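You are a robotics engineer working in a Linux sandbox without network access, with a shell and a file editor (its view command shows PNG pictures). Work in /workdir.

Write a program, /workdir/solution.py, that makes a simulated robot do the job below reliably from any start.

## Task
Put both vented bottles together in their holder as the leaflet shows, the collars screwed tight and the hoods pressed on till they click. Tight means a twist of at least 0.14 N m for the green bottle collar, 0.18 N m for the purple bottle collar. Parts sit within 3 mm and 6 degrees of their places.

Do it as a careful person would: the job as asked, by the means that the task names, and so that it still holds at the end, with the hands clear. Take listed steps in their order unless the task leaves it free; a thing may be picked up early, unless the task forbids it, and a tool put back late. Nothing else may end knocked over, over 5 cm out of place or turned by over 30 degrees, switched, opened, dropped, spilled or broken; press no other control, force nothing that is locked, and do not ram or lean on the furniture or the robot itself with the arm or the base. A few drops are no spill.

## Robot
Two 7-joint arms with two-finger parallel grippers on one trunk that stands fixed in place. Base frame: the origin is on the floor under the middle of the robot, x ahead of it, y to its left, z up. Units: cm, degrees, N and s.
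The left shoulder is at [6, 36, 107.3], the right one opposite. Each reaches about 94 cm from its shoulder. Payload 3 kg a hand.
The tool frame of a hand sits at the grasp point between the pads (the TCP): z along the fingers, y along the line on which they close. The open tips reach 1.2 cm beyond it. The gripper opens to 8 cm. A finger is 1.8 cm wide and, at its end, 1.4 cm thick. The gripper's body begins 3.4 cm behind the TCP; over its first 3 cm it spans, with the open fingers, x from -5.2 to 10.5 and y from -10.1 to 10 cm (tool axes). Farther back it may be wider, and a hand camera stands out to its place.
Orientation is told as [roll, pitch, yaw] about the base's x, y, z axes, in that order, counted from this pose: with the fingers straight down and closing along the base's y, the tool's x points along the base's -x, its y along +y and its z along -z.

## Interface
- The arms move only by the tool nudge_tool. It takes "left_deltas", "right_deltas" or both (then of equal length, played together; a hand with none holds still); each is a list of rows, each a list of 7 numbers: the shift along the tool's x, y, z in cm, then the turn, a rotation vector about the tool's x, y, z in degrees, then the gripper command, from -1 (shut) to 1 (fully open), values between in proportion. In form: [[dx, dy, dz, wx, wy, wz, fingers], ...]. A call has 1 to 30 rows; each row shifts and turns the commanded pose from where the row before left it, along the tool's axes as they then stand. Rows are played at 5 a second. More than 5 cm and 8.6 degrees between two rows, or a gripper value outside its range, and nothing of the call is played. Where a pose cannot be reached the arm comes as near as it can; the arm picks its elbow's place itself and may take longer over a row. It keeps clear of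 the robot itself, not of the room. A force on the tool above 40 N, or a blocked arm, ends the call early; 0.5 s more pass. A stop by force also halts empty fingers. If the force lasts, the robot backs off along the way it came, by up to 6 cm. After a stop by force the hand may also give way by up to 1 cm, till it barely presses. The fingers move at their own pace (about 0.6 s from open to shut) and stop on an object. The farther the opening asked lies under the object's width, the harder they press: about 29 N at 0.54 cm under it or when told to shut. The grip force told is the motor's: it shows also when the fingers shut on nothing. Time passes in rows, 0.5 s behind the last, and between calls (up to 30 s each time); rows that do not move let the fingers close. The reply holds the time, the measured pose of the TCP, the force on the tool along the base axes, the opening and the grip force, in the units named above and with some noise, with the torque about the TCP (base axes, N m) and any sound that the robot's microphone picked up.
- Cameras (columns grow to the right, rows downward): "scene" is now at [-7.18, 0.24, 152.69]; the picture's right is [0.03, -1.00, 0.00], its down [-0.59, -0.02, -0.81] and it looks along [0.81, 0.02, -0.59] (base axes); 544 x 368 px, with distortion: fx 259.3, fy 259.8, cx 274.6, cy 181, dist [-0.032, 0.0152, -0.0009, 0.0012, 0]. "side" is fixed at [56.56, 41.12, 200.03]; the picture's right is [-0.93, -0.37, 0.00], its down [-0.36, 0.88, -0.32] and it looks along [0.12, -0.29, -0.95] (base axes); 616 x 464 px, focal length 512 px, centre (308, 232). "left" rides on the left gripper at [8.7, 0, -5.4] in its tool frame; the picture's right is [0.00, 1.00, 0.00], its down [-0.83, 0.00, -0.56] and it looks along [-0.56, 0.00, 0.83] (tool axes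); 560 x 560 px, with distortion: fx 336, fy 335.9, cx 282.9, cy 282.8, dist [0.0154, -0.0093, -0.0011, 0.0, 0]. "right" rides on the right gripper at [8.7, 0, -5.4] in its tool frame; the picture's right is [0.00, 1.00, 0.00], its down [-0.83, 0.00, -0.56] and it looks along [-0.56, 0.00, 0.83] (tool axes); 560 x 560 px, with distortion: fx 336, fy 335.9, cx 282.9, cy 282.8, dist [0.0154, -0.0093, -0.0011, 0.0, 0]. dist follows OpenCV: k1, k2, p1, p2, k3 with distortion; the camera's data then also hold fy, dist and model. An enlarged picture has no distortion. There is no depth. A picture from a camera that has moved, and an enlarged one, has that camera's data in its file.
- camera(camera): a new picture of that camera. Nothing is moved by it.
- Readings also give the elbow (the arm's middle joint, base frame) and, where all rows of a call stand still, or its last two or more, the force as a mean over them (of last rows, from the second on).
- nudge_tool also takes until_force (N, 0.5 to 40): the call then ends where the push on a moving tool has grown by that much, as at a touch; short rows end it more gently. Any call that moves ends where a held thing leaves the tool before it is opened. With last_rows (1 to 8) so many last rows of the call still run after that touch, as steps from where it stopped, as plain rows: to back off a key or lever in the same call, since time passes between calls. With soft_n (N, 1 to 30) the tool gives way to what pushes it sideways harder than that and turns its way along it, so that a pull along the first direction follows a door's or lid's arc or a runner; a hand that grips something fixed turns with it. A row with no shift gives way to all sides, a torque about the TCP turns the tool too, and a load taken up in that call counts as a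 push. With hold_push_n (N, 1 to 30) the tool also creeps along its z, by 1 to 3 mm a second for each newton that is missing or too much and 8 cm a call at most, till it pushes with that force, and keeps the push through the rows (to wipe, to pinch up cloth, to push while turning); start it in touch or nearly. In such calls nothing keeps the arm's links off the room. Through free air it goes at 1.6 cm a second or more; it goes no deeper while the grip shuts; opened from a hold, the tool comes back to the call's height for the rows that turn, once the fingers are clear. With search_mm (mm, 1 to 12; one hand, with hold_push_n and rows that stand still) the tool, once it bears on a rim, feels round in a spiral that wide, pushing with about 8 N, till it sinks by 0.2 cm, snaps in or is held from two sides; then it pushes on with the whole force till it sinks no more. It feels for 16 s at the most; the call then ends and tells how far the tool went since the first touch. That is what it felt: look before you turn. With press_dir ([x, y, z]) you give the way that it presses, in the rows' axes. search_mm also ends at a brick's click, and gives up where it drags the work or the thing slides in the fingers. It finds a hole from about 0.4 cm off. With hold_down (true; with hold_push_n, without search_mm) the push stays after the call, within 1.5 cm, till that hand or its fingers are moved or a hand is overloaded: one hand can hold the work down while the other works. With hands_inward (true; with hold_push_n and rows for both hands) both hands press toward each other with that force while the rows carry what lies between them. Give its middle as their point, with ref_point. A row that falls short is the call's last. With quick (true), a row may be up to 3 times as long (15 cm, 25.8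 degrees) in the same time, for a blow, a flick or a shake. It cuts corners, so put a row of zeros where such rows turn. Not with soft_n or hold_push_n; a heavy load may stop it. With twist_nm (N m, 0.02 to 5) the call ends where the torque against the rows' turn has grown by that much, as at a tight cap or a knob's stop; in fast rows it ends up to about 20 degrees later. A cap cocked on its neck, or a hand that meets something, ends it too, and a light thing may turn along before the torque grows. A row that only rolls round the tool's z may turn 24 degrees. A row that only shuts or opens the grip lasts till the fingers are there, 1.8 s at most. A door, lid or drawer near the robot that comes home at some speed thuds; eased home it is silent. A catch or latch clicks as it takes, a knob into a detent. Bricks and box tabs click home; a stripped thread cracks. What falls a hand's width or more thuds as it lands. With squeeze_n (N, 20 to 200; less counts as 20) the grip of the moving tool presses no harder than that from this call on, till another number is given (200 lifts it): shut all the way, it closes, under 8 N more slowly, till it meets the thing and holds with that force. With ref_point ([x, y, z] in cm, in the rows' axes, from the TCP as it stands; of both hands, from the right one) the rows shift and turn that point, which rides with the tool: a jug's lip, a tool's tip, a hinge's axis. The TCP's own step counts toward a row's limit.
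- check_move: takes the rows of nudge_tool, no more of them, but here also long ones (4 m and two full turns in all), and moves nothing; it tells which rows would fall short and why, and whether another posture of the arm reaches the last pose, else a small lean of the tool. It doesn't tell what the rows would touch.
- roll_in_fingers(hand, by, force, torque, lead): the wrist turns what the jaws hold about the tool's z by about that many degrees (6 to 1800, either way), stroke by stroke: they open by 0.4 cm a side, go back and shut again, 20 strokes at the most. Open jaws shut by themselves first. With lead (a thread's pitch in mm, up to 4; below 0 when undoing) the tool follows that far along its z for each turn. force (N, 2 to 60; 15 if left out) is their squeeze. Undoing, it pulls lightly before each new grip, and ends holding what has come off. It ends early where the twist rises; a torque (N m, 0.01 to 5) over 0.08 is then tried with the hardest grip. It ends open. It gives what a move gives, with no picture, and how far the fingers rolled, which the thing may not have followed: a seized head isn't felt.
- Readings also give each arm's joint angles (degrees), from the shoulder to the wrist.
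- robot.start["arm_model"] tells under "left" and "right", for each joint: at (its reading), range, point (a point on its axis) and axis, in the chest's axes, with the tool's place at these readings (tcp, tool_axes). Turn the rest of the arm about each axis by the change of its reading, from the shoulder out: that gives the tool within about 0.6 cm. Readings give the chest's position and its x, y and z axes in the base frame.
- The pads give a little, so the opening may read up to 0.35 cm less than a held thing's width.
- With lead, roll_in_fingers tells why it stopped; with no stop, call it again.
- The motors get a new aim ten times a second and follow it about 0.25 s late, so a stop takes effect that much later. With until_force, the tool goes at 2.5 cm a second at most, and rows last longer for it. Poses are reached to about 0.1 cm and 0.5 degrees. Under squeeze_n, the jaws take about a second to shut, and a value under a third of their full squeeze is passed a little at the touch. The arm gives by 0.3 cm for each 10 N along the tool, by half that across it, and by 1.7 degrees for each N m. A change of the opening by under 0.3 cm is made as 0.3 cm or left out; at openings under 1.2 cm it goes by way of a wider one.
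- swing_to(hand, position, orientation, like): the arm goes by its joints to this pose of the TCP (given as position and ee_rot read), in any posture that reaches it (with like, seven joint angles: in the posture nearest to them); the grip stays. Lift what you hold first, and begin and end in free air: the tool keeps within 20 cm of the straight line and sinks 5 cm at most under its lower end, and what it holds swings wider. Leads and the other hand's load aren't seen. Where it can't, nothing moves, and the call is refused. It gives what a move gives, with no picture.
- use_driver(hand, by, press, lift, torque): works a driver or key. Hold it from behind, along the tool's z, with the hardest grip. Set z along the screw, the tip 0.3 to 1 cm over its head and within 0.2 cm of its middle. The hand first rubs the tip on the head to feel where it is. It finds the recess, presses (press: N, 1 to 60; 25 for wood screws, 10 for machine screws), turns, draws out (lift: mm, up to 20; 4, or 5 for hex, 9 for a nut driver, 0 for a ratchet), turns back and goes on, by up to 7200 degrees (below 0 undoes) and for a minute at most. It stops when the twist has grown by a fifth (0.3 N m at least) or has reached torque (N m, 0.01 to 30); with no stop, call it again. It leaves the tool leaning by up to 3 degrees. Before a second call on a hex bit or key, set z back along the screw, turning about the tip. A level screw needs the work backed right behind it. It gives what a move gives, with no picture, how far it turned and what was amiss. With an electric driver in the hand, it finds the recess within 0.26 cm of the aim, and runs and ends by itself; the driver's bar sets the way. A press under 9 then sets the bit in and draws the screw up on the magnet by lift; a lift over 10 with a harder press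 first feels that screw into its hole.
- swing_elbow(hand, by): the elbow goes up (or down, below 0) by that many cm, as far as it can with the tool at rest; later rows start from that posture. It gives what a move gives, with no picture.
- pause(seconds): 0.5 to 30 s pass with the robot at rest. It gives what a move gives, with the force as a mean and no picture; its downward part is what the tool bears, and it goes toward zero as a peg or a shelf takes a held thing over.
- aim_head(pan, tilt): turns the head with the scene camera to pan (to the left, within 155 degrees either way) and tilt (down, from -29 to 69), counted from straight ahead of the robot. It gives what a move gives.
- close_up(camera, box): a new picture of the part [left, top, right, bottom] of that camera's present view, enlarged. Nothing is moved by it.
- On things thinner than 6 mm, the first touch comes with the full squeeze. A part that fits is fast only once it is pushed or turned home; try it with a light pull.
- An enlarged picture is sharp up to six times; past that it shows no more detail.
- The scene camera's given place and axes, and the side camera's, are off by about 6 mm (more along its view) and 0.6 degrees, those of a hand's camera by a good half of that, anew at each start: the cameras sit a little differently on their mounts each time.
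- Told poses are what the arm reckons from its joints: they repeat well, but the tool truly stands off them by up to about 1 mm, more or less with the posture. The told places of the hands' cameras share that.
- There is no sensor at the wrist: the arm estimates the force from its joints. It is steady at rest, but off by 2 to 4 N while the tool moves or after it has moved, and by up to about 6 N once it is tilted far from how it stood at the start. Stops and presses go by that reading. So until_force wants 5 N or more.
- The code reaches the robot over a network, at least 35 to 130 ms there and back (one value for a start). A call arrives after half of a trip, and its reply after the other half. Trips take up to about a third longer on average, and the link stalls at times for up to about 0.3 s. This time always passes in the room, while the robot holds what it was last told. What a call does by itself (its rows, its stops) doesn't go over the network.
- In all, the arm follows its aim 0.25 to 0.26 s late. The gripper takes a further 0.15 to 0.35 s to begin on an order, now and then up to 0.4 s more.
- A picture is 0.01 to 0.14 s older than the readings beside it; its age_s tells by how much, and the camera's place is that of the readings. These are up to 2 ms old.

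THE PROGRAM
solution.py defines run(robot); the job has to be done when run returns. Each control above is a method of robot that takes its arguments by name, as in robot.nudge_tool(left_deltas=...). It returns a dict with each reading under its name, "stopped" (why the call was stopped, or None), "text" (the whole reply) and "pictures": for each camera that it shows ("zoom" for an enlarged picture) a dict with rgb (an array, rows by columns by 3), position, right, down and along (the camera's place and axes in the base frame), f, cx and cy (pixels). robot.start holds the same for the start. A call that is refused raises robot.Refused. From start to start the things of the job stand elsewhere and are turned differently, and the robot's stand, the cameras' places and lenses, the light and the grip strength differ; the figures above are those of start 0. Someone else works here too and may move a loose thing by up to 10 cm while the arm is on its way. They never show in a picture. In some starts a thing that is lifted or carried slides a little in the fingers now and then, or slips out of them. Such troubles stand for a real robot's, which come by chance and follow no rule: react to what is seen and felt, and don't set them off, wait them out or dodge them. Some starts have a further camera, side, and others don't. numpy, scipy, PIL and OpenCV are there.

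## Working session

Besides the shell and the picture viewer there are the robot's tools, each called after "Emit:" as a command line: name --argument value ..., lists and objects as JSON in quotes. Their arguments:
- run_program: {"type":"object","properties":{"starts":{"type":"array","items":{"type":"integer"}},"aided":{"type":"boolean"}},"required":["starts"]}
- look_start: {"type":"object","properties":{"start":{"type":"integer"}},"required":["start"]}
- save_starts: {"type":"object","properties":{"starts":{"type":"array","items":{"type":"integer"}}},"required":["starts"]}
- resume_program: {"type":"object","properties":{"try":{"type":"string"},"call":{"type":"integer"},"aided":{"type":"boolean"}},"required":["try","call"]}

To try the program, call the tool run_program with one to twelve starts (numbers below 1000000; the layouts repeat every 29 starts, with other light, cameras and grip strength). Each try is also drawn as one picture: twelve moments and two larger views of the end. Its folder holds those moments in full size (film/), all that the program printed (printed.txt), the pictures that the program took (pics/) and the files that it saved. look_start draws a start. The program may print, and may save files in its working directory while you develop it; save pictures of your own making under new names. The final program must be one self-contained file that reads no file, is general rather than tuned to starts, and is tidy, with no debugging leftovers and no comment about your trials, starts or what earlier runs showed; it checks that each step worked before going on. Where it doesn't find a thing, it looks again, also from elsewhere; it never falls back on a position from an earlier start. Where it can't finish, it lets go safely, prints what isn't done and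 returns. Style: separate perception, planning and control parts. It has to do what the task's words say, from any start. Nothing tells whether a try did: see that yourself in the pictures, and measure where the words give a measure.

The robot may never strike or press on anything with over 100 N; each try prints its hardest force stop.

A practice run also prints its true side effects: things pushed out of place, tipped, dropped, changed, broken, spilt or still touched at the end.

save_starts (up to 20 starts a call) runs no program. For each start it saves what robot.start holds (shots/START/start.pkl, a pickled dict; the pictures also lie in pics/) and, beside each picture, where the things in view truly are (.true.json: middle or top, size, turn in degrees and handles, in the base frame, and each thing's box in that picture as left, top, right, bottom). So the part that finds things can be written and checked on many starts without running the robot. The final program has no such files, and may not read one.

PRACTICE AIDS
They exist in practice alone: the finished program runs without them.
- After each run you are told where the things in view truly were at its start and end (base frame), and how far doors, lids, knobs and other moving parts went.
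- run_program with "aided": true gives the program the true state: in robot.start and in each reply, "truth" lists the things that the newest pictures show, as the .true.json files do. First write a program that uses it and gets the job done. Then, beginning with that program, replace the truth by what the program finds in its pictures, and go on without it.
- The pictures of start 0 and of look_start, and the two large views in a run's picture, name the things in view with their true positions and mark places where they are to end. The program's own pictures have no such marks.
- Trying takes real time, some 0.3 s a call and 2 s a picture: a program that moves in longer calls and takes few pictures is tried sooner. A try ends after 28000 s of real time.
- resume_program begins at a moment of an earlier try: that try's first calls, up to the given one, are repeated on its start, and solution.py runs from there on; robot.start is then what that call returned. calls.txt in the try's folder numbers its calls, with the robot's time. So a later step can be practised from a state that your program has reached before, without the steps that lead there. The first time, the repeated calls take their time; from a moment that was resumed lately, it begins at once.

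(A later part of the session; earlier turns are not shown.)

Emit:
run_program --starts '[205,206,208,209,210,211,212,213,214,215,216,217]' --aided false

```text
start 205: the program ran to its end; ended at 877 s after 544 calls; force stops 0; side effects: none; picture: runs/070_start205/film.png
truly, at the start (base frame, cm): twin bottle holder middle [73.3, 3.1, 92.8], turned -98.0 degrees; tall vented bottle middle [75.3, 28.3, 98.1], turned -90.0 degrees; wide vent tube middle [75.7, 36.3, 98.1], turned -180.0 degrees; wide latex teat middle [67.8, 20.2, 93.4], turned -180.0 degrees; short vented bottle middle [80.2, -23.2, 96.6], turned -95.0 degrees; narrow vent tube middle [80.1, -31.2, 96.6], turned 175.0 degrees; narrow latex teat middle [73.4, -14.6, 93.4], turned 175.0 degrees; green bottle collar middle [75.3, 19.8, 92.5], turned -180.0 degrees; green teat hood middle [67.3, 28.2, 93.6], turned -180.0 degrees; purple bottle collar middle [80.9, -14.7, 92.5], turned 175.0 degrees; purple teat hood middle [72.2, -22.5, 93.6], turned 175.0 degrees; short bottle rack middle [76.3, -22.4, 94.7], turned -95.0 degrees; tall bottle rack middle [71.3, 27.8, 96.2], turned -90.0 degrees
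truly, at the end (base frame, cm): twin bottle holder middle [73.3, 3.1, 92.8], turned -98.0 degrees; tall vented bottle middle [74.0, 8.2, 98.5], turned -123.0 degrees; wide vent tube middle [74.0, 8.2, 101.0], turned 157.0 degrees; wide latex teat middle [74.1, 8.2, 107.5], turned 144.0 degrees; short vented bottle middle [72.7, -2.1, 97.0], turned -81.0 degrees; narrow vent tube middle [72.7, -2.1, 99.5], turned -171.0 degrees; narrow latex teat middle [72.6, -2.0, 104.5], turned 151.0 degrees; green bottle collar middle [74.0, 8.2, 105.2], turned -53.0 degrees; green teat hood middle [74.0, 8.2, 108.0], turned 165.0 degrees; purple bottle collar middle [72.7, -2.1, 102.2], turned -64.0 degrees; purple teat hood middle [72.6, -2.1, 105.0], turned -166.0 degrees; tall bottle rack middle [71.3, 27.7, 96.2], turned -90.0 degrees; short bottle rack middle [76.3, -22.4, 94.7], turned -95.0 degrees
plan left 25 turn 50 lean 0 25 0.0
plan right -10 turn 25 lean 0 75 0.0
Trouble: the purple hood has been moved
Both bottles are together.
calls 544 pics 88 real 1901 cpu 72

start 206: the program ran to its end; ended at 815 s after 520 calls; force stops 0; side effects: none; picture: runs/070_start206/film.png
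truly, at the start (base frame, cm): twin bottle holder middle [78.8, 1.5, 92.8], turned -74.0 degrees; tall vented bottle middle [74.9, 28.1, 98.1], turned -93.0 degrees; wide vent tube middle [75.8, 36.0, 98.1], turned 177.0 degrees; wide latex teat middle [67.1, 20.4, 93.4], turned 177.0 degrees; short vented bottle middle [80.2, -25.0, 96.6], turned -88.0 degrees; narrow vent tube middle [81.0, -33.0, 96.6], turned -178.0 degrees; narrow latex teat middle [72.4, -17.3, 93.4], turned -178.0 degrees; green bottle collar middle [74.5, 19.6, 92.5], turned 177.0 degrees; green teat hood middle [66.9, 28.4, 93.6], turned 177.0 degrees; purple bottle collar middle [79.8, -16.5, 92.5], turned -178.0 degrees; purple teat hood middle [72.2, -25.3, 93.6], turned -178.0 degrees; tall bottle rack middle [70.9, 27.7, 96.2], turned -93.0 degrees; short bottle rack middle [76.2, -24.7, 94.7], turned -88.0 degrees; bottle leaflet middle [91.5, 38.5, 104.3], turned -90.0 degrees; dark coffee pod middle [91.0, -34.0, 92.3], turned -90.0 degrees
truly, at the end (base frame, cm): twin bottle holder middle [75.9, 1.4, 92.8], turned -95.0 degrees; tall vented bottle middle [76.2, 6.6, 98.5], turned -126.0 degrees; wide vent tube middle [76.3, 6.6, 101.0], turned 147.0 degrees; wide latex teat middle [76.3, 6.6, 107.5], turned 133.0 degrees; short vented bottle middle [75.6, -3.8, 97.0], turned -77.0 degrees; narrow vent tube middle [75.5, -3.8, 99.5], turned -155.0 degrees; narrow latex teat middle [75.6, -3.8, 104.5], turned -149.0 degrees; green bottle collar middle [76.2, 6.6, 105.2], turned -72.0 degrees; green teat hood middle [76.2, 6.6, 108.0], turned 158.0 degrees; purple bottle collar middle [75.5, -3.8, 102.2], turned 45.0 degrees; purple teat hood middle [75.5, -3.8, 105.0],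 turned -165.0 degrees; tall bottle rack middle [70.9, 27.7, 96.2], turned -92.0 degrees; short bottle rack middle [76.2, -24.7, 94.7], turned -88.0 degrees
plan left 25 turn 50 lean 0 25 0.0
plan right -5 turn 30 lean 9 70 0.0
Both bottles are together.
calls 520 pics 85 real 1851 cpu 65

start 208: the program ran to its end; ended at 880 s after 572 calls; force stops 0; side effects: none; picture: runs/070_start208/film.png
truly, at the start (base frame, cm): twin bottle holder middle [74.4, 2.9, 92.8], turned -92.0 degrees; tall vented bottle middle [75.6, 28.3, 98.1], turned -93.0 degrees; wide vent tube middle [76.5, 36.3, 98.1], turned 177.0 degrees; wide latex teat middle [67.7, 20.7, 93.4], turned 177.0 degrees; short vented bottle middle [79.2, -21.9, 96.6], turned -79.0 degrees; narrow vent tube middle [81.2, -29.6, 96.6], turned -169.0 degrees; narrow latex teat middle [70.4, -15.4, 93.4], turned -169.0 degrees; green bottle collar middle [75.2, 19.8, 92.5], turned 177.0 degrees; green teat hood middle [67.6, 28.7, 93.6], turned 177.0 degrees; purple bottle collar middle [77.6, -13.5, 92.5], turned -169.0 degrees; purple teat hood middle [71.4, -23.4, 93.6], turned -169.0 degrees; short bottle rack middle [75.2, -22.1, 94.7], turned -79.0 degrees; tall bottle rack middle [71.6, 28.0, 96.2], turned -93.0 degrees; dark coffee pod middle [91.0, -34.0, 92.3], turned -90.0 degrees; mild coffee pod middle [91.0, -39.5, 92.3], turned -90.0 degrees; coffee bean dish middle [94.0, -18.0, 93.3], turned -90.0 degrees
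truly, at the end (base frame, cm): twin bottle holder middle [74.4, 2.9, 92.8], turned -93.0 degrees; tall vented bottle middle [74.5, 8.1, 98.5], turned -115.0 degrees; wide vent tube middle [74.5, 8.1, 101.0], turned 154.0 degrees; wide latex teat middle [74.5, 8.2, 107.5], turned 146.0 degrees; short vented bottle middle [74.0, -2.3, 97.0], turned -70.0 degrees; narrow vent tube middle [74.1, -2.3, 99.5], turned -157.0 degrees; narrow latex teat middle [74.1, -2.3, 104.5], turned -162.0 degrees; green bottle collar middle [74.5, 8.1, 105.2], turned -54.0 degrees; green teat hood middle [74.5, 8.1, 108.0], turned 162.0 degrees; purple bottle collar middle [74.0, -2.3, 102.2], turned -75.0 degrees; purple teat hood middle [74.0, -2.3, 105.0], turned -153.0 degrees; tall bottle rack middle [71.6, 28.0, 96.2], turned -93.0 degrees; short bottle rack middle [75.2, -22.1, 94.7], turned -79.0 degrees
plan left 25 turn 50 lean 0 20 0.0
plan right -5 turn 30 lean 0 75 0.0
Both bottles are together.
calls 572 pics 82 real 2029 cpu 59

start 209: the program ran to its end; ended at 803 s after 517 calls; force stops 0; side effects: none; picture: runs/070_start209/film.png
truly, at the start (base frame, cm): twin bottle holder middle [78.6, 2.3, 92.8], turned -91.0 degrees; tall vented bottle middle [76.5, 29.0, 98.1], turned -90.0 degrees; wide vent tube middle [77.0, 37.0, 98.1], turned 180.0 degrees; wide latex teat middle [69.0, 21.0, 93.4], turned 180.0 degrees; short vented bottle middle [80.6, -25.6, 96.6], turned -89.0 degrees; narrow vent tube middle [81.2, -33.5, 96.6], turned -179.0 degrees; narrow latex teat middle [73.0, -17.6, 93.4], turned -179.0 degrees; green bottle collar middle [76.5, 20.5, 92.5], turned 180.0 degrees; green teat hood middle [68.5, 29.0,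 93.6], turned 180.0 degrees; purple bottle collar middle [80.5, -17.1, 92.5], turned -179.0 degrees; purple teat hood middle [72.6, -25.6, 93.6], turned -179.0 degrees; tall bottle rack middle [72.5, 28.5, 96.2], turned -90.0 degrees; short bottle rack middle [76.6, -25.1, 94.7], turned -89.0 degrees
truly, at the end (base frame, cm): twin bottle holder middle [76.6, 2.3, 92.8], turned -103.0 degrees; tall vented bottle middle [77.7, 7.5, 98.5], turned -122.0 degrees; wide vent tube middle [77.8, 7.5, 101.0], turned 154.0 degrees; wide latex teat middle [77.7, 7.5, 107.5], turned 142.0 degrees; short vented bottle middle [75.5, -2.7, 97.0], turned -78.0 degrees; narrow vent tube middle [75.5, -2.6, 99.5], turned -156.0 degrees; narrow latex teat middle [75.5, -2.6, 104.5], turned -158.0 degrees; green bottle collar middle [77.7, 7.5, 105.3], turned -4.0 degrees; green teat hood middle [77.7, 7.5, 108.0], turned 165.0 degrees; purple bottle collar middle [75.5, -2.7, 102.2], turned -73.0 degrees; purple teat hood middle [75.5, -2.7, 105.0], turned -165.0 degrees; tall bottle rack middle [72.5, 28.5, 96.2], turned -90.0 degrees; short bottle rack middle [76.6, -25.1, 94.7], turned -89.0 degrees
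plan left 25 turn 50 lean 0 30 0.0
plan right -15 turn 15 lean 10 65 0.0
Both bottles are together.
calls 517 pics 85 real 1755 cpu 62

start 210: the program ran to its end; ended at 882 s after 578 calls; force stops 0; side effects: none; picture: runs/070_start210/film.png
truly, at the start (base frame, cm): twin bottle holder middle [76.6, 4.2, 92.8], turned -103.0 degrees; tall vented bottle middle [74.7, 30.8, 98.1], turned -90.0 degrees; wide vent tube middle [75.2, 38.8, 98.1], turned -180.0 degrees; wide latex teat middle [67.3, 22.8, 93.4], turned -180.0 degrees; short vented bottle middle [79.6, -21.9, 96.6], turned -83.0 degrees; narrow vent tube middle [81.0, -29.7, 96.6], turned -173.0 degrees; narrow latex teat middle [71.3, -14.8, 93.4], turned -173.0 degrees; green bottle collar middle [74.8, 22.3, 92.5], turned -180.0 degrees; green teat hood middle [66.7, 30.8, 93.6], turned -180.0 degrees; purple bottle collar middle [78.7, -13.4, 92.5], turned -173.0 degrees; purple teat hood middle [71.7, -22.8, 93.6], turned -173.0 degrees; tall bottle rack middle [70.7, 30.3, 96.2], turned -90.0 degrees; short bottle rack middle [75.6, -21.8, 94.7], turned -83.0 degrees; bottle leaflet middle [91.5, 38.5, 104.3], turned -90.0 degrees
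truly, at the end (base frame, cm): twin bottle holder middle [75.5, 4.2, 92.8], turned -103.0 degrees; tall vented bottle middle [76.7, 9.2, 98.5], turned -121.0 degrees; wide vent tube middle [76.7, 9.2, 101.0], turned 167.0 degrees; wide latex teat middle [76.6, 9.1, 107.5], turned 144.0 degrees; short vented bottle middle [74.5, -0.9, 97.0], turned -77.0 degrees; narrow vent tube middle [74.5, -0.9, 99.5], turned -162.0 degrees; narrow latex teat middle [74.5, -0.9, 104.5], turned -118.0 degrees; green bottle collar middle [76.7, 9.2, 105.2], turned -51.0 degrees; green teat hood middle [76.7, 9.2, 108.0], turned 172.0 degrees; purple bottle collar middle [74.5, -0.9, 102.2], turned 14.0 degrees; purple teat hood middle [74.5, -0.9, 105.0], turned -158.0 degrees; tall bottle rack middle [70.7, 30.3, 96.2], turned -90.0 degrees; short bottle rack middle [75.6, -21.8, 94.7], turned -83.0 degrees
Trouble: the purple teat has been moved
plan left 25 turn 50 lean 0 30 0.0
plan right -15 turn 20 lean 5 70 0.0
Both bottles are together.
calls 578 pics 91 real 2014 cpu 75

start 211: the program ran to its end; ended at 895 s after 593 calls; force stops 0; side effects: none; picture: runs/070_start211/film.png
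truly, at the start (base frame, cm): twin bottle holder middle [70.1, 4.4, 92.8], turned -84.0 degrees; tall vented bottle middle [76.5, 29.0, 98.1], turned -90.0 degrees; wide vent tube middle [77.0, 37.0, 98.1], turned 180.0 degrees; wide latex teat middle [69.0, 21.0, 93.4], turned 180.0 degrees; short vented bottle middle [77.5, -21.2, 96.6], turned -91.0 degrees; narrow vent tube middle [77.9, -29.2, 96.6], turned 179.0 degrees; narrow latex teat middle [70.1, -13.1, 93.4], turned 179.0 degrees; green bottle collar middle [76.5, 20.5, 92.5], turned 180.0 degrees; green teat hood middle [68.5, 29.0, 93.6], turned 180.0 degrees; purple bottle collar middle [77.6, -12.7, 92.5], turned 179.0 degrees; purple teat hood middle [69.5, -21.1, 93.6], turned 179.0 degrees; short bottle rack middle [73.5, -20.7, 94.7], turned -91.0 degrees; tall bottle rack middle [72.5, 28.5, 96.2], turned -90.0 degrees
truly, at the end (base frame, cm): twin bottle holder middle [70.1, 4.5, 92.8], turned -85.0 degrees; tall vented bottle middle [69.6, 9.7, 98.5], turned -128.0 degrees; wide vent tube middle [69.6, 9.7, 101.0], turned 151.0 degrees; wide latex teat middle [69.6, 9.7, 107.5], turned -167.0 degrees; short vented bottle middle [70.6, -0.7, 97.0], turned -76.0 degrees; narrow vent tube middle [70.7, -0.6, 99.5], turned -161.0 degrees; narrow latex teat middle [70.6, -0.6, 104.5], turned 170.0 degrees; green bottle collar middle [69.6, 9.7, 105.2], turned -100.0 degrees; green teat hood middle [69.6, 9.7, 108.0], turned 166.0 degrees; purple bottle collar middle [70.6, -0.7, 102.2], turned -40.0 degrees; purple teat hood middle [70.6, -0.7, 105.0], turned -167.0 degrees; tall bottle rack middle [72.5, 28.5, 96.2], turned -90.0 degrees; short bottle rack middle [73.5, -20.7, 94.7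], turned -91.0 degrees
plan left 25 turn 50 lean 0 15 0.0
plan right 5 turn 40 lean 0 75 0.0
Trouble: the green hood has been moved
Both bottles are together.
calls 593 pics 88 real 1913 cpu 74

start 212: the program ran to its end; ended at 867 s after 552 calls; force stops 0; side effects: none; picture: runs/070_start212/film.png
truly, at the start (base frame, cm): twin bottle holder middle [78.6, 2.8, 92.8], turned -99.0 degrees; tall vented bottle middle [76.5, 29.0, 98.1], turned -90.0 degrees; wide vent tube middle [77.0, 37.0, 98.1], turned 180.0 degrees; wide latex teat middle [69.0, 21.0, 93.4], turned 180.0 degrees; short vented bottle middle [79.8, -23.3, 96.6], turned -73.0 degrees; narrow vent tube middle [82.6, -30.9, 96.6], turned -163.0 degrees; narrow latex teat middle [70.3, -17.8, 93.4], turned -163.0 degrees; green bottle collar middle [76.5, 20.5, 92.5], turned 180.0 degrees; green teat hood middle [68.5, 29.0, 93.6], turned 180.0 degrees; purple bottle collar middle [77.4, -15.2, 92.5], turned -163.0 degrees; purple teat hood middle [72.2, -25.6, 93.6], turned -163.0 degrees; short bottle rack middle [75.9, -24.0, 94.7], turned -73.0 degrees; tall bottle rack middle [72.5, 28.5, 96.2], turned -90.0 degrees
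truly, at the end (base frame, cm): twin bottle holder middle [75.5, 2.6, 92.8], turned -102.0 degrees; tall vented bottle middle [76.6, 7.5, 98.5], turned -124.0 degrees; wide vent tube middle [76.6, 7.5, 101.0], turned 154.0 degrees; wide latex teat middle [76.7, 7.5, 107.5], turned 140.0 degrees; short vented bottle middle [74.6, -2.4, 97.0], turned -57.0 degrees; narrow vent tube middle [74.6, -2.5, 99.5], turned -139.0 degrees; narrow latex teat middle [74.5, -2.5, 104.5], turned -138.0 degrees; green bottle collar middle [76.6, 7.5, 105.2], turned -53.0 degrees; green teat hood middle [76.6, 7.5, 108.0], turned 165.0 degrees; purple bottle collar middle [74.6, -2.4, 102.2], turned -52.0 degrees; purple teat hood middle [74.6, -2.4, 105.0], turned -147.0 degrees; tall bottle rack middle [72.5, 28.5, 96.2], turned -90.0 degrees; short bottle rack middle [75.9, -24.0, 94.7], turned -73.0 degrees
Trouble: the purple collar has been moved
plan left 25 turn 50 lean 0 30 0.0
plan right -20 turn 15 lean 7 70 0.0
Both bottles are together.
calls 552 pics 92 real 1860 cpu 74

start 213: the program ran to its end; ended at 907 s after 586 calls; force stops 0; side effects: feed tall teat on the floor; picture: runs/070_start213/film.png
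truly, at the start (base frame, cm): twin bottle holder middle [71.3, -1.0, 92.8], turned -92.0 degrees; tall vented bottle middle [75.7, 27.6, 98.1], turned -89.0 degrees; wide vent tube middle [76.0, 35.6, 98.1], turned -179.0 degrees; wide latex teat middle [68.3, 19.5, 93.4], turned -179.0 degrees; short vented bottle middle [79.5, -27.6, 96.6], turned -97.0 degrees; narrow vent tube middle [79.0, -35.6, 96.6], turned 173.0 degrees; narrow latex teat middle [73.1, -18.7, 93.4], turned 173.0 degrees; green bottle collar middle [75.9, 19.1, 92.5], turned -179.0 degrees; green teat hood middle [67.7, 27.4, 93.6], turned -179.0 degrees; purple bottle collar middle [80.6, -19.2, 92.5], turned 173.0 degrees; purple teat hood middle [71.6, -26.6, 93.6], turned 173.0 degrees; tall bottle rack middle [71.7, 27.0, 96.2], turned -89.0 degrees; short bottle rack middle [75.6, -26.6, 94.7], turned -97.0 degrees
truly, at the end (base frame, cm): twin bottle holder middle [71.2, -1.0, 92.8], turned -92.0 degrees; tall vented bottle middle [71.5, 4.1, 98.5], turned -128.0 degrees; wide vent tube middle [71.5, 4.0, 101.0], turned 153.0 degrees; wide latex teat middle [24.5, 32.9, 1.3], turned -136.0 degrees; short vented bottle middle [71.0, -6.3, 97.0], turned -82.0 degrees; narrow vent tube middle [71.0, -6.3, 99.5], turned -172.0 degrees; narrow latex teat middle [71.0, -6.3, 104.5], turned 161.0 degrees; green bottle collar middle [71.5, 4.1, 105.3], turned 9.0 degrees; green teat hood middle [71.5, 4.1, 108.0], turned 166.0 degrees; purple bottle collar middle [71.0, -6.3, 102.2], turned -20.0 degrees; purple teat hood middle [71.0, -6.3, 105.0], turned -172.0 degrees; tall bottle rack middle [71.7, 27.0, 96.2], turned -89.0 degrees; short bottle rack middle [75.6, -26.6, 94.7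], turned -97.0 degrees
Trouble: the purple collar has been moved
Trouble: the purple collar has been moved
plan left 20 turn 45 lean 0 15 0.0
plan right -5 turn 30 lean 0 75 0.0
Both bottles are together.
calls 586 pics 95 real 2005 cpu 85

start 214: the program ran to its end; ended at 805 s after 536 calls; force stops 0; side effects: none; picture: runs/070_start214/film.png
truly, at the start (base frame, cm): twin bottle holder middle [72.0, 3.5, 92.8], turned -95.0 degrees; tall vented bottle middle [75.1, 29.0, 98.1], turned -90.0 degrees; wide vent tube middle [75.5, 37.0, 98.1], turned -180.0 degrees; wide latex teat middle [67.7, 21.0, 93.4], turned -180.0 degrees; short vented bottle middle [79.0, -22.2, 96.6], turned -86.0 degrees; narrow vent tube middle [80.0, -30.1, 96.6], turned -176.0 degrees; narrow latex teat middle [70.9, -14.7, 93.4], turned -176.0 degrees; green bottle collar middle [75.2, 20.5, 92.5], turned -180.0 degrees; green teat hood middle [67.1, 29.0, 93.6], turned -180.0 degrees; purple bottle collar middle [78.4, -13.7, 92.5], turned -176.0 degrees; purple teat hood middle [71.0, -22.7, 93.6], turned -176.0 degrees; tall bottle rack middle [71.1, 28.5, 96.2], turned -90.0 degrees; short bottle rack middle [74.9, -21.9, 94.7], turned -86.0 degrees; bottle leaflet middle [91.5, 38.5, 104.3], turned -90.0 degrees
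truly, at the end (base frame, cm): twin bottle holder middle [72.2, 3.4, 92.8], turned -94.0 degrees; tall vented bottle middle [72.5, 8.6, 98.5], turned -120.0 degrees; wide vent tube middle [72.5, 8.7, 101.0], turned 160.0 degrees; wide latex teat middle [72.5, 8.7, 107.5], turned -164.0 degrees; short vented bottle middle [71.9, -1.8, 97.0], turned -77.0 degrees; narrow vent tube middle [71.8, -1.9, 99.5], turned -171.0 degrees; narrow latex teat middle [71.8, -1.8, 104.5], turned 153.0 degrees; green bottle collar middle [72.5, 8.6, 105.3], turned 17.0 degrees; green teat hood middle [72.5, 8.6, 108.0], turned 166.0 degrees; purple bottle collar middle [71.9, -1.9, 102.2], turned -90.0 degrees; purple teat hood middle [71.9, -1.9, 105.0], turned -162.0 degrees; tall bottle rack middle [71.1, 28.5, 96.2], turned -90.0 degrees; short bottle rack middle [74.9, -21.9, 94.7], turned -86.0 degrees
plan left 25 turn 50 lean 0 20 0.0
plan right -5 turn 30 lean 0 75 0.0
Both bottles are together.
calls 536 pics 82 real 1735 cpu 57

start 215: the program ran to its end; ended at 867 s after 535 calls; force stops 0; side effects: none; picture: runs/070_start215/film.png
truly, at the start (base frame, cm): twin bottle holder middle [76.1, 2.2, 92.8], turned -87.0 degrees; tall vented bottle middle [76.5, 29.0, 98.1], turned -90.0 degrees; wide vent tube middle [77.0, 37.0, 98.1], turned 180.0 degrees; wide latex teat middle [69.0, 21.0, 93.4], turned 180.0 degrees; short vented bottle middle [78.2, -25.0, 96.6], turned -104.0 degrees; narrow vent tube middle [76.7, -32.9, 96.6], turned 166.0 degrees; narrow latex teat middle [72.9, -15.4, 93.4], turned 166.0 degrees; green bottle collar middle [76.5, 20.5, 92.5], turned 180.0 degrees; green teat hood middle [68.5, 29.0, 93.6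], turned 180.0 degrees; purple bottle collar middle [80.3, -16.8, 92.5], turned 166.0 degrees; purple teat hood middle [70.4, -23.1, 93.6], turned 166.0 degrees; tall bottle rack middle [72.5, 28.5, 96.2], turned -90.0 degrees; short bottle rack middle [74.4, -23.6, 94.7], turned -104.0 degrees; bottle leaflet middle [91.5, 38.5, 104.3], turned -90.0 degrees
truly, at the end (base frame, cm): twin bottle holder middle [76.2, 2.1, 92.8], turned -102.0 degrees; tall vented bottle middle [77.2, 7.1, 98.5], turned -122.0 degrees; wide vent tube middle [77.3, 7.1, 101.0], turned 158.0 degrees; wide latex teat middle [77.2, 7.1, 107.5], turned 144.0 degrees; short vented bottle middle [75.2, -2.9, 97.0], turned -98.0 degrees; narrow vent tube middle [75.2, -2.8, 99.5], turned -174.0 degrees; narrow latex teat middle [75.2, -2.9, 104.5], turned 155.0 degrees; green bottle collar middle [77.2, 7.1, 105.3], turned -4.0 degrees; green teat hood middle [77.2, 7.1, 108.0], turned 169.0 degrees; purple bottle collar middle [75.2, -2.9, 102.2], turned -75.0 degrees; purple teat hood middle [75.2, -2.9, 105.0], turned -179.0 degrees; tall bottle rack middle [72.5, 28.5, 96.2], turned -90.0 degrees; short bottle rack middle [74.4, -23.6, 94.7], turned -104.0 degrees
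Trouble: the green bottle has shifted
plan left 25 turn 50 lean 0 25 0.0
plan right -15 turn 20 lean 9 70 0.0
Both bottles are together.
calls 535 pics 94 real 1850 cpu 82

start 216: the program ran to its end; ended at 721 s after 465 calls; force stops 0; side effects: none; picture: runs/070_start216/film.png
truly, at the start (base frame, cm): twin bottle holder middle [70.3, 5.2, 92.8], turned -86.0 degrees; tall vented bottle middle [75.5, 32.1, 98.1], turned -89.0 degrees; wide vent tube middle [75.9, 40.1, 98.1], turned -179.0 degrees; wide latex teat middle [68.1, 24.0, 93.4], turned -179.0 degrees; short vented bottle middle [79.9, -25.0, 96.6], turned -82.0 degrees; narrow vent tube middle [81.5, -32.8, 96.6], turned -172.0 degrees; narrow latex teat middle [71.4, -18.1, 93.4], turned -172.0 degrees; green bottle collar middle [75.6, 23.6, 92.5], turned -179.0 degrees; green teat hood middle [67.5, 32.0, 93.6], turned -179.0 degrees; purple bottle collar middle [78.8, -16.5, 92.5], turned -172.0 degrees; purple teat hood middle [72.0, -26.1, 93.6], turned -172.0 degrees; short bottle rack middle [75.9, -25.0, 94.7], turned -82.0 degrees; tall bottle rack middle [71.5, 31.5, 96.2], turned -89.0 degrees
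truly, at the end (base frame, cm): twin bottle holder middle [70.3, 5.3, 92.8], turned -86.0 degrees; tall vented bottle middle [70.0, 10.5, 98.5], turned -127.0 degrees; wide vent tube middle [70.0, 10.5, 101.0], turned 146.0 degrees; wide latex teat middle [70.0, 10.5, 107.5], turned 146.0 degrees; short vented bottle middle [70.6, 0.1, 97.0], turned -104.0 degrees; narrow vent tube middle [70.6, 0.1, 99.5], turned -150.0 degrees; narrow latex teat middle [70.6, 0.2, 104.5], turned -150.0 degrees; green bottle collar middle [70.0, 10.5, 105.3], turned 0.0 degrees; green teat hood middle [70.0, 10.5, 108.0], turned 166.0 degrees; purple bottle collar middle [70.6, 0.1, 102.2], turned 39.0 degrees; purple teat hood middle [70.6, 0.1, 105.0], turned -151.0 degrees; tall bottle rack middle [71.5, 31.5, 96.2], turned -89.0 degrees; short bottle rack middle [75.9, -25.0, 94.7], turned -82.0 degrees
Trouble: the purple bottle slipped out of the fingers
Trouble: the purple bottle has shifted
plan right 55 turn 80 lean 0 45 0.0
plan right 5 turn 40 lean 0 75 0.0
Both bottles are together.
calls 465 pics 91 real 1455 cpu 61

start 217: the program ran to its end; ended at 765 s after 467 calls; force stops 0; side effects: none; picture: runs/070_start217/film.png
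truly, at the start (base frame, cm): twin bottle holder middle [69.2, 4.4, 92.8], turned -101.0 degrees; tall vented bottle middle [76.3, 30.3, 98.1], turned -91.0 degrees; wide vent tube middle [76.9, 38.3, 98.1], turned 179.0 degrees; wide latex teat middle [68.6, 22.5, 93.4], turned 179.0 degrees; short vented bottle middle [80.2, -21.5, 96.6], turned -92.0 degrees; narrow vent tube middle [80.4, -29.6, 96.6], turned 178.0 degrees; narrow latex teat middle [72.9, -13.3, 93.4], turned 178.0 degrees; green bottle collar middle [76.1, 21.8, 92.5], turned 179.0 degrees; green teat hood middle [68.3, 30.5, 93.6], turned 179.0 degrees; purple bottle collar middle [80.5, -13.0, 92.5], turned 178.0 degrees; purple teat hood middle [72.2, -21.3, 93.6], turned 178.0 degrees; tall bottle rack middle [72.3, 29.9, 96.2], turned -91.0 degrees; bottle leaflet middle [91.5, 38.5, 104.3], turned -90.0 degrees; short bottle rack middle [76.2, -20.9, 94.7], turned -92.0 degrees
truly, at the end (base frame, cm): twin bottle holder middle [69.2, 4.4, 92.8], turned -101.0 degrees; tall vented bottle middle [70.3, 9.3, 98.5], turned -119.0 degrees; wide vent tube middle [70.3, 9.3, 101.0], turned 148.0 degrees; wide latex teat middle [70.3, 9.3, 107.5], turned -157.0 degrees; short vented bottle middle [68.3, -0.7, 97.0], turned -75.0 degrees; narrow vent tube middle [68.3, -0.8, 99.5], turned -161.0 degrees; narrow latex teat middle [68.3, -0.8, 104.5], turned 167.0 degrees; green bottle collar middle [70.3, 9.3, 105.3], turned -1.0 degrees; green teat hood middle [70.3, 9.3, 108.0], turned 159.0 degrees; purple bottle collar middle [68.3, -0.7, 102.2], turned -56.0 degrees; purple teat hood middle [68.3, -0.7, 105.0], turned -166.0 degrees; tall bottle rack middle [72.3, 29.9, 96.2], turned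 -91.0 degrees; short bottle rack middle [76.2, -20.9, 94.7], turned -92.0 degrees
plan right 50 turn 75 lean 0 50 0.0
plan right -10 turn 25 lean 0 75 0.0
Both bottles are together.
calls 467 pics 84 real 1539 cpu 58
```

```bash
cd /workdir; f=runs/070_start213/trace.txt; n=$(grep -n "see_again green teat" $f | head -1 | cut -d: -f1); sed -n "$n,$((n+44))p" $f | sed 's/ j [-0-9 ]*//' | cut -c1-150; grep -n -E "green (teat|collar)|Trouble" $f | tail -22 | cut -c1-110
```

```text
     see_again green teat True  q 0.79 0.0s
127 l 8 {'until_force': 10} [68.23, 19.49, 98.25] [ -0. -20.  10.] F [0.4, 2.1, -0.2] Tz 0.06 w 4.43 0.0
128 camera {'camera': 'left'}
     see_again green teat True  q 0.88 0.1s
129 l 4 {'until_force': 10} [68.2, 19.5, 93.28] [ -0. -20.  10.] F [0.4, 2.0, -0.2] Tz -0.03 w 4.43 0.1
130 camera {'camera': 'left'}
     see_again green teat True  q 0.90 0.1s
131 l 1 {'squeeze_n': 20} [68.23, 19.46, 93.3] [  0. -20.  10.] F [0.8, 1.3, -0.1] Tz 0.0 w 2.54 15.1
132 l 2  [68.24, 19.48, 95.31] [  0. -20.  10.] F [-0.2, 2.9, -1.2] Tz -0.1 w 2.29 18.3
133 l 9  [71.27, 4.2, 110.67] [  0. -20. -25.] F [0.7, 1.3, -1.0] Tz 0.01 w 2.29 17.2
134 camera {'camera': 'left'}
     see_held green teat True  q 0.74 0.1s
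     see_stack True  q 0.76 0.1s
135 l 2  [71.41, 4.25, 109.69] [  1. -21. -25.] F [1.1, 2.0, -1.5] Tz 0.03 w 2.29 16.9
136 camera {'camera': 'left'}
     see_held green teat True  q 0.73 0.1s
     see_stack True  q 0.80 0.1s
137 l 1  [71.4, 4.15, 109.71] [  1. -22. -25.] F [0.8, 1.1, -1.3] Tz -0.05 w 2.29 17.2
138 l 1 {'until_force': 8} [71.49, 4.18, 109.19] [  0. -22. -25.] F [1.7, 0.0, -0.7] Tz -0.03 w 2.29 16.5
139 l 7 {'until_force': 14} [71.43, 4.11, 108.38] [  1. -22. -26.] F [2.1, 0.9, -0.7] Tz -0.14 w 2.98 25.4STOP stopped in row 6 (left hand): the force
140 l 5 {'until_force': 18} [71.45, 4.26, 107.3] [  0. -22. -25.] F [0.7, 1.5, 3.6] Tz -0.04 w 3.16 22.4
     lower short -0.13 q 0.80 0.0s
141 l 1  [71.47, 4.24, 107.16] [  1. -22. -25.] F [1.7, 1.6, -1.4] Tz -0.01 w 4.34 0.1
142 l 2  [71.49, 4.23, 110.22] [  1. -22. -25.] F [0.4, 2.1, -1.3] Tz -0.23 w 4.34 0.1
143 camera {'camera': 'left'}
     see_stack True  q 0.79 0.1s
     sits green teat True [ 0.14  0.04 -0.04] tilt 0.3 q 0.89 0.0s
     see_seated green teat True   q 0.89 0.1s
144 l 12  [47.94, 37.98, 117.8] [ -0. -15.   0.] F [0.6, 1.8, -1.2] Tz 0.04 w 4.34 0.1
145 r 10  [76.3, -20.77, 112.44] [ -0. -20.  20.] F [2.4, -1.5, -0.8] Tz 0.05 w 5.49 0.0
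146 r 1  [76.41, -20.5, 112.16] [ -0. -20.  20.] F [0.1, -2.6, 0.4] Tz 0.02 w 5.49 0.0
147 camera {'camera': 'right'}
     see_again purple collar True  q 0.79 0.1s
148 r 11 {'until_force': 10} [80.5, -19.0, 96.3] [ -0. -20.  20.] F [-0.4, -3.4, 2.6] Tz 0.25 w 5.49 0.1
149 camera {'camera': 'right'}
     see_again purple collar False  q 0.00 0.1s
# Trouble: the purple collar has been moved
150 r 6  [80.56, -19.08, 112.29] [ -0. -20.  20.] F [0.8, -1.5, 1.2] Tz -0.04 w 5.49 0.1
151 r 8  [63.75, 2.38, 114.37] [  0. -10. -15.] F [-1.5, -3.8, 0.9] Tz 0.04 w 5.49 0.0
152 r 1  [63.73, 2.43, 114.04] [ -0. -10. -15.] F [-1.1, -1.9, 0.6] Tz 0.05 w 5.49 0.0
153 camera {'camera': 'right'}
154 r 7  [66.01, -5.67, 115.21] [ 0. -5. 25.] F [-0.7, -2.1, 1.8] Tz -0.01 w 5.49 0.0
155 camera {'camera': 'right'}
     see_holder False  q 0.55 0.5s
     find_holder True  q 0.13 3.1s
230:     see_again green teat True  q 0.90 0.1s
235:     see_held green teat True  q 0.74 0.1s
239:     see_held green teat True  q 0.73 0.1s
250:     sits green teat True [ 0.14  0.04 -0.04] tilt 0.3 q 0.89 0.0s
251:     see_seated green teat True   q 0.89 0.1s
260:# Trouble: the purple collar has been moved
277:     sits green teat True [ 0.32  0.03 -0.22] tilt 0.6 q 0.76 0.0s
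278:     see_seated green teat True   q 0.76 0.1s
285:     find_standing green collar 0.00  q 0.00 0.0s
296:# Trouble: the purple collar has been moved
313:     sits green teat True [ 0.26  0.03 -0.17] tilt 0.6 q 0.78 0.0s
314:     see_seated green teat True   q 0.78 0.1s
321:     find_standing green collar 0.00  q 0.00 0.0s
632:     see_again green collar True  q 0.90 0.0s
635:     see_again green collar True  q 0.91 0.1s
638:     see_again green collar True  q 0.92 0.1s
643:     see_held green collar True  q 0.93 0.1s
647:     see_held green collar True  q 0.92 0.1s
657:     sits green collar True [-0.02  0.01  0.02] tilt 0.1 q 0.91 0.0s
658:     see_seated green collar True   q 0.91 0.2s
749:     sits green collar True [-0.08 -0.04  0.19] tilt 0.5 q 0.86 0.0s
750:     see_seated green collar True   q 0.86 0.2s
```

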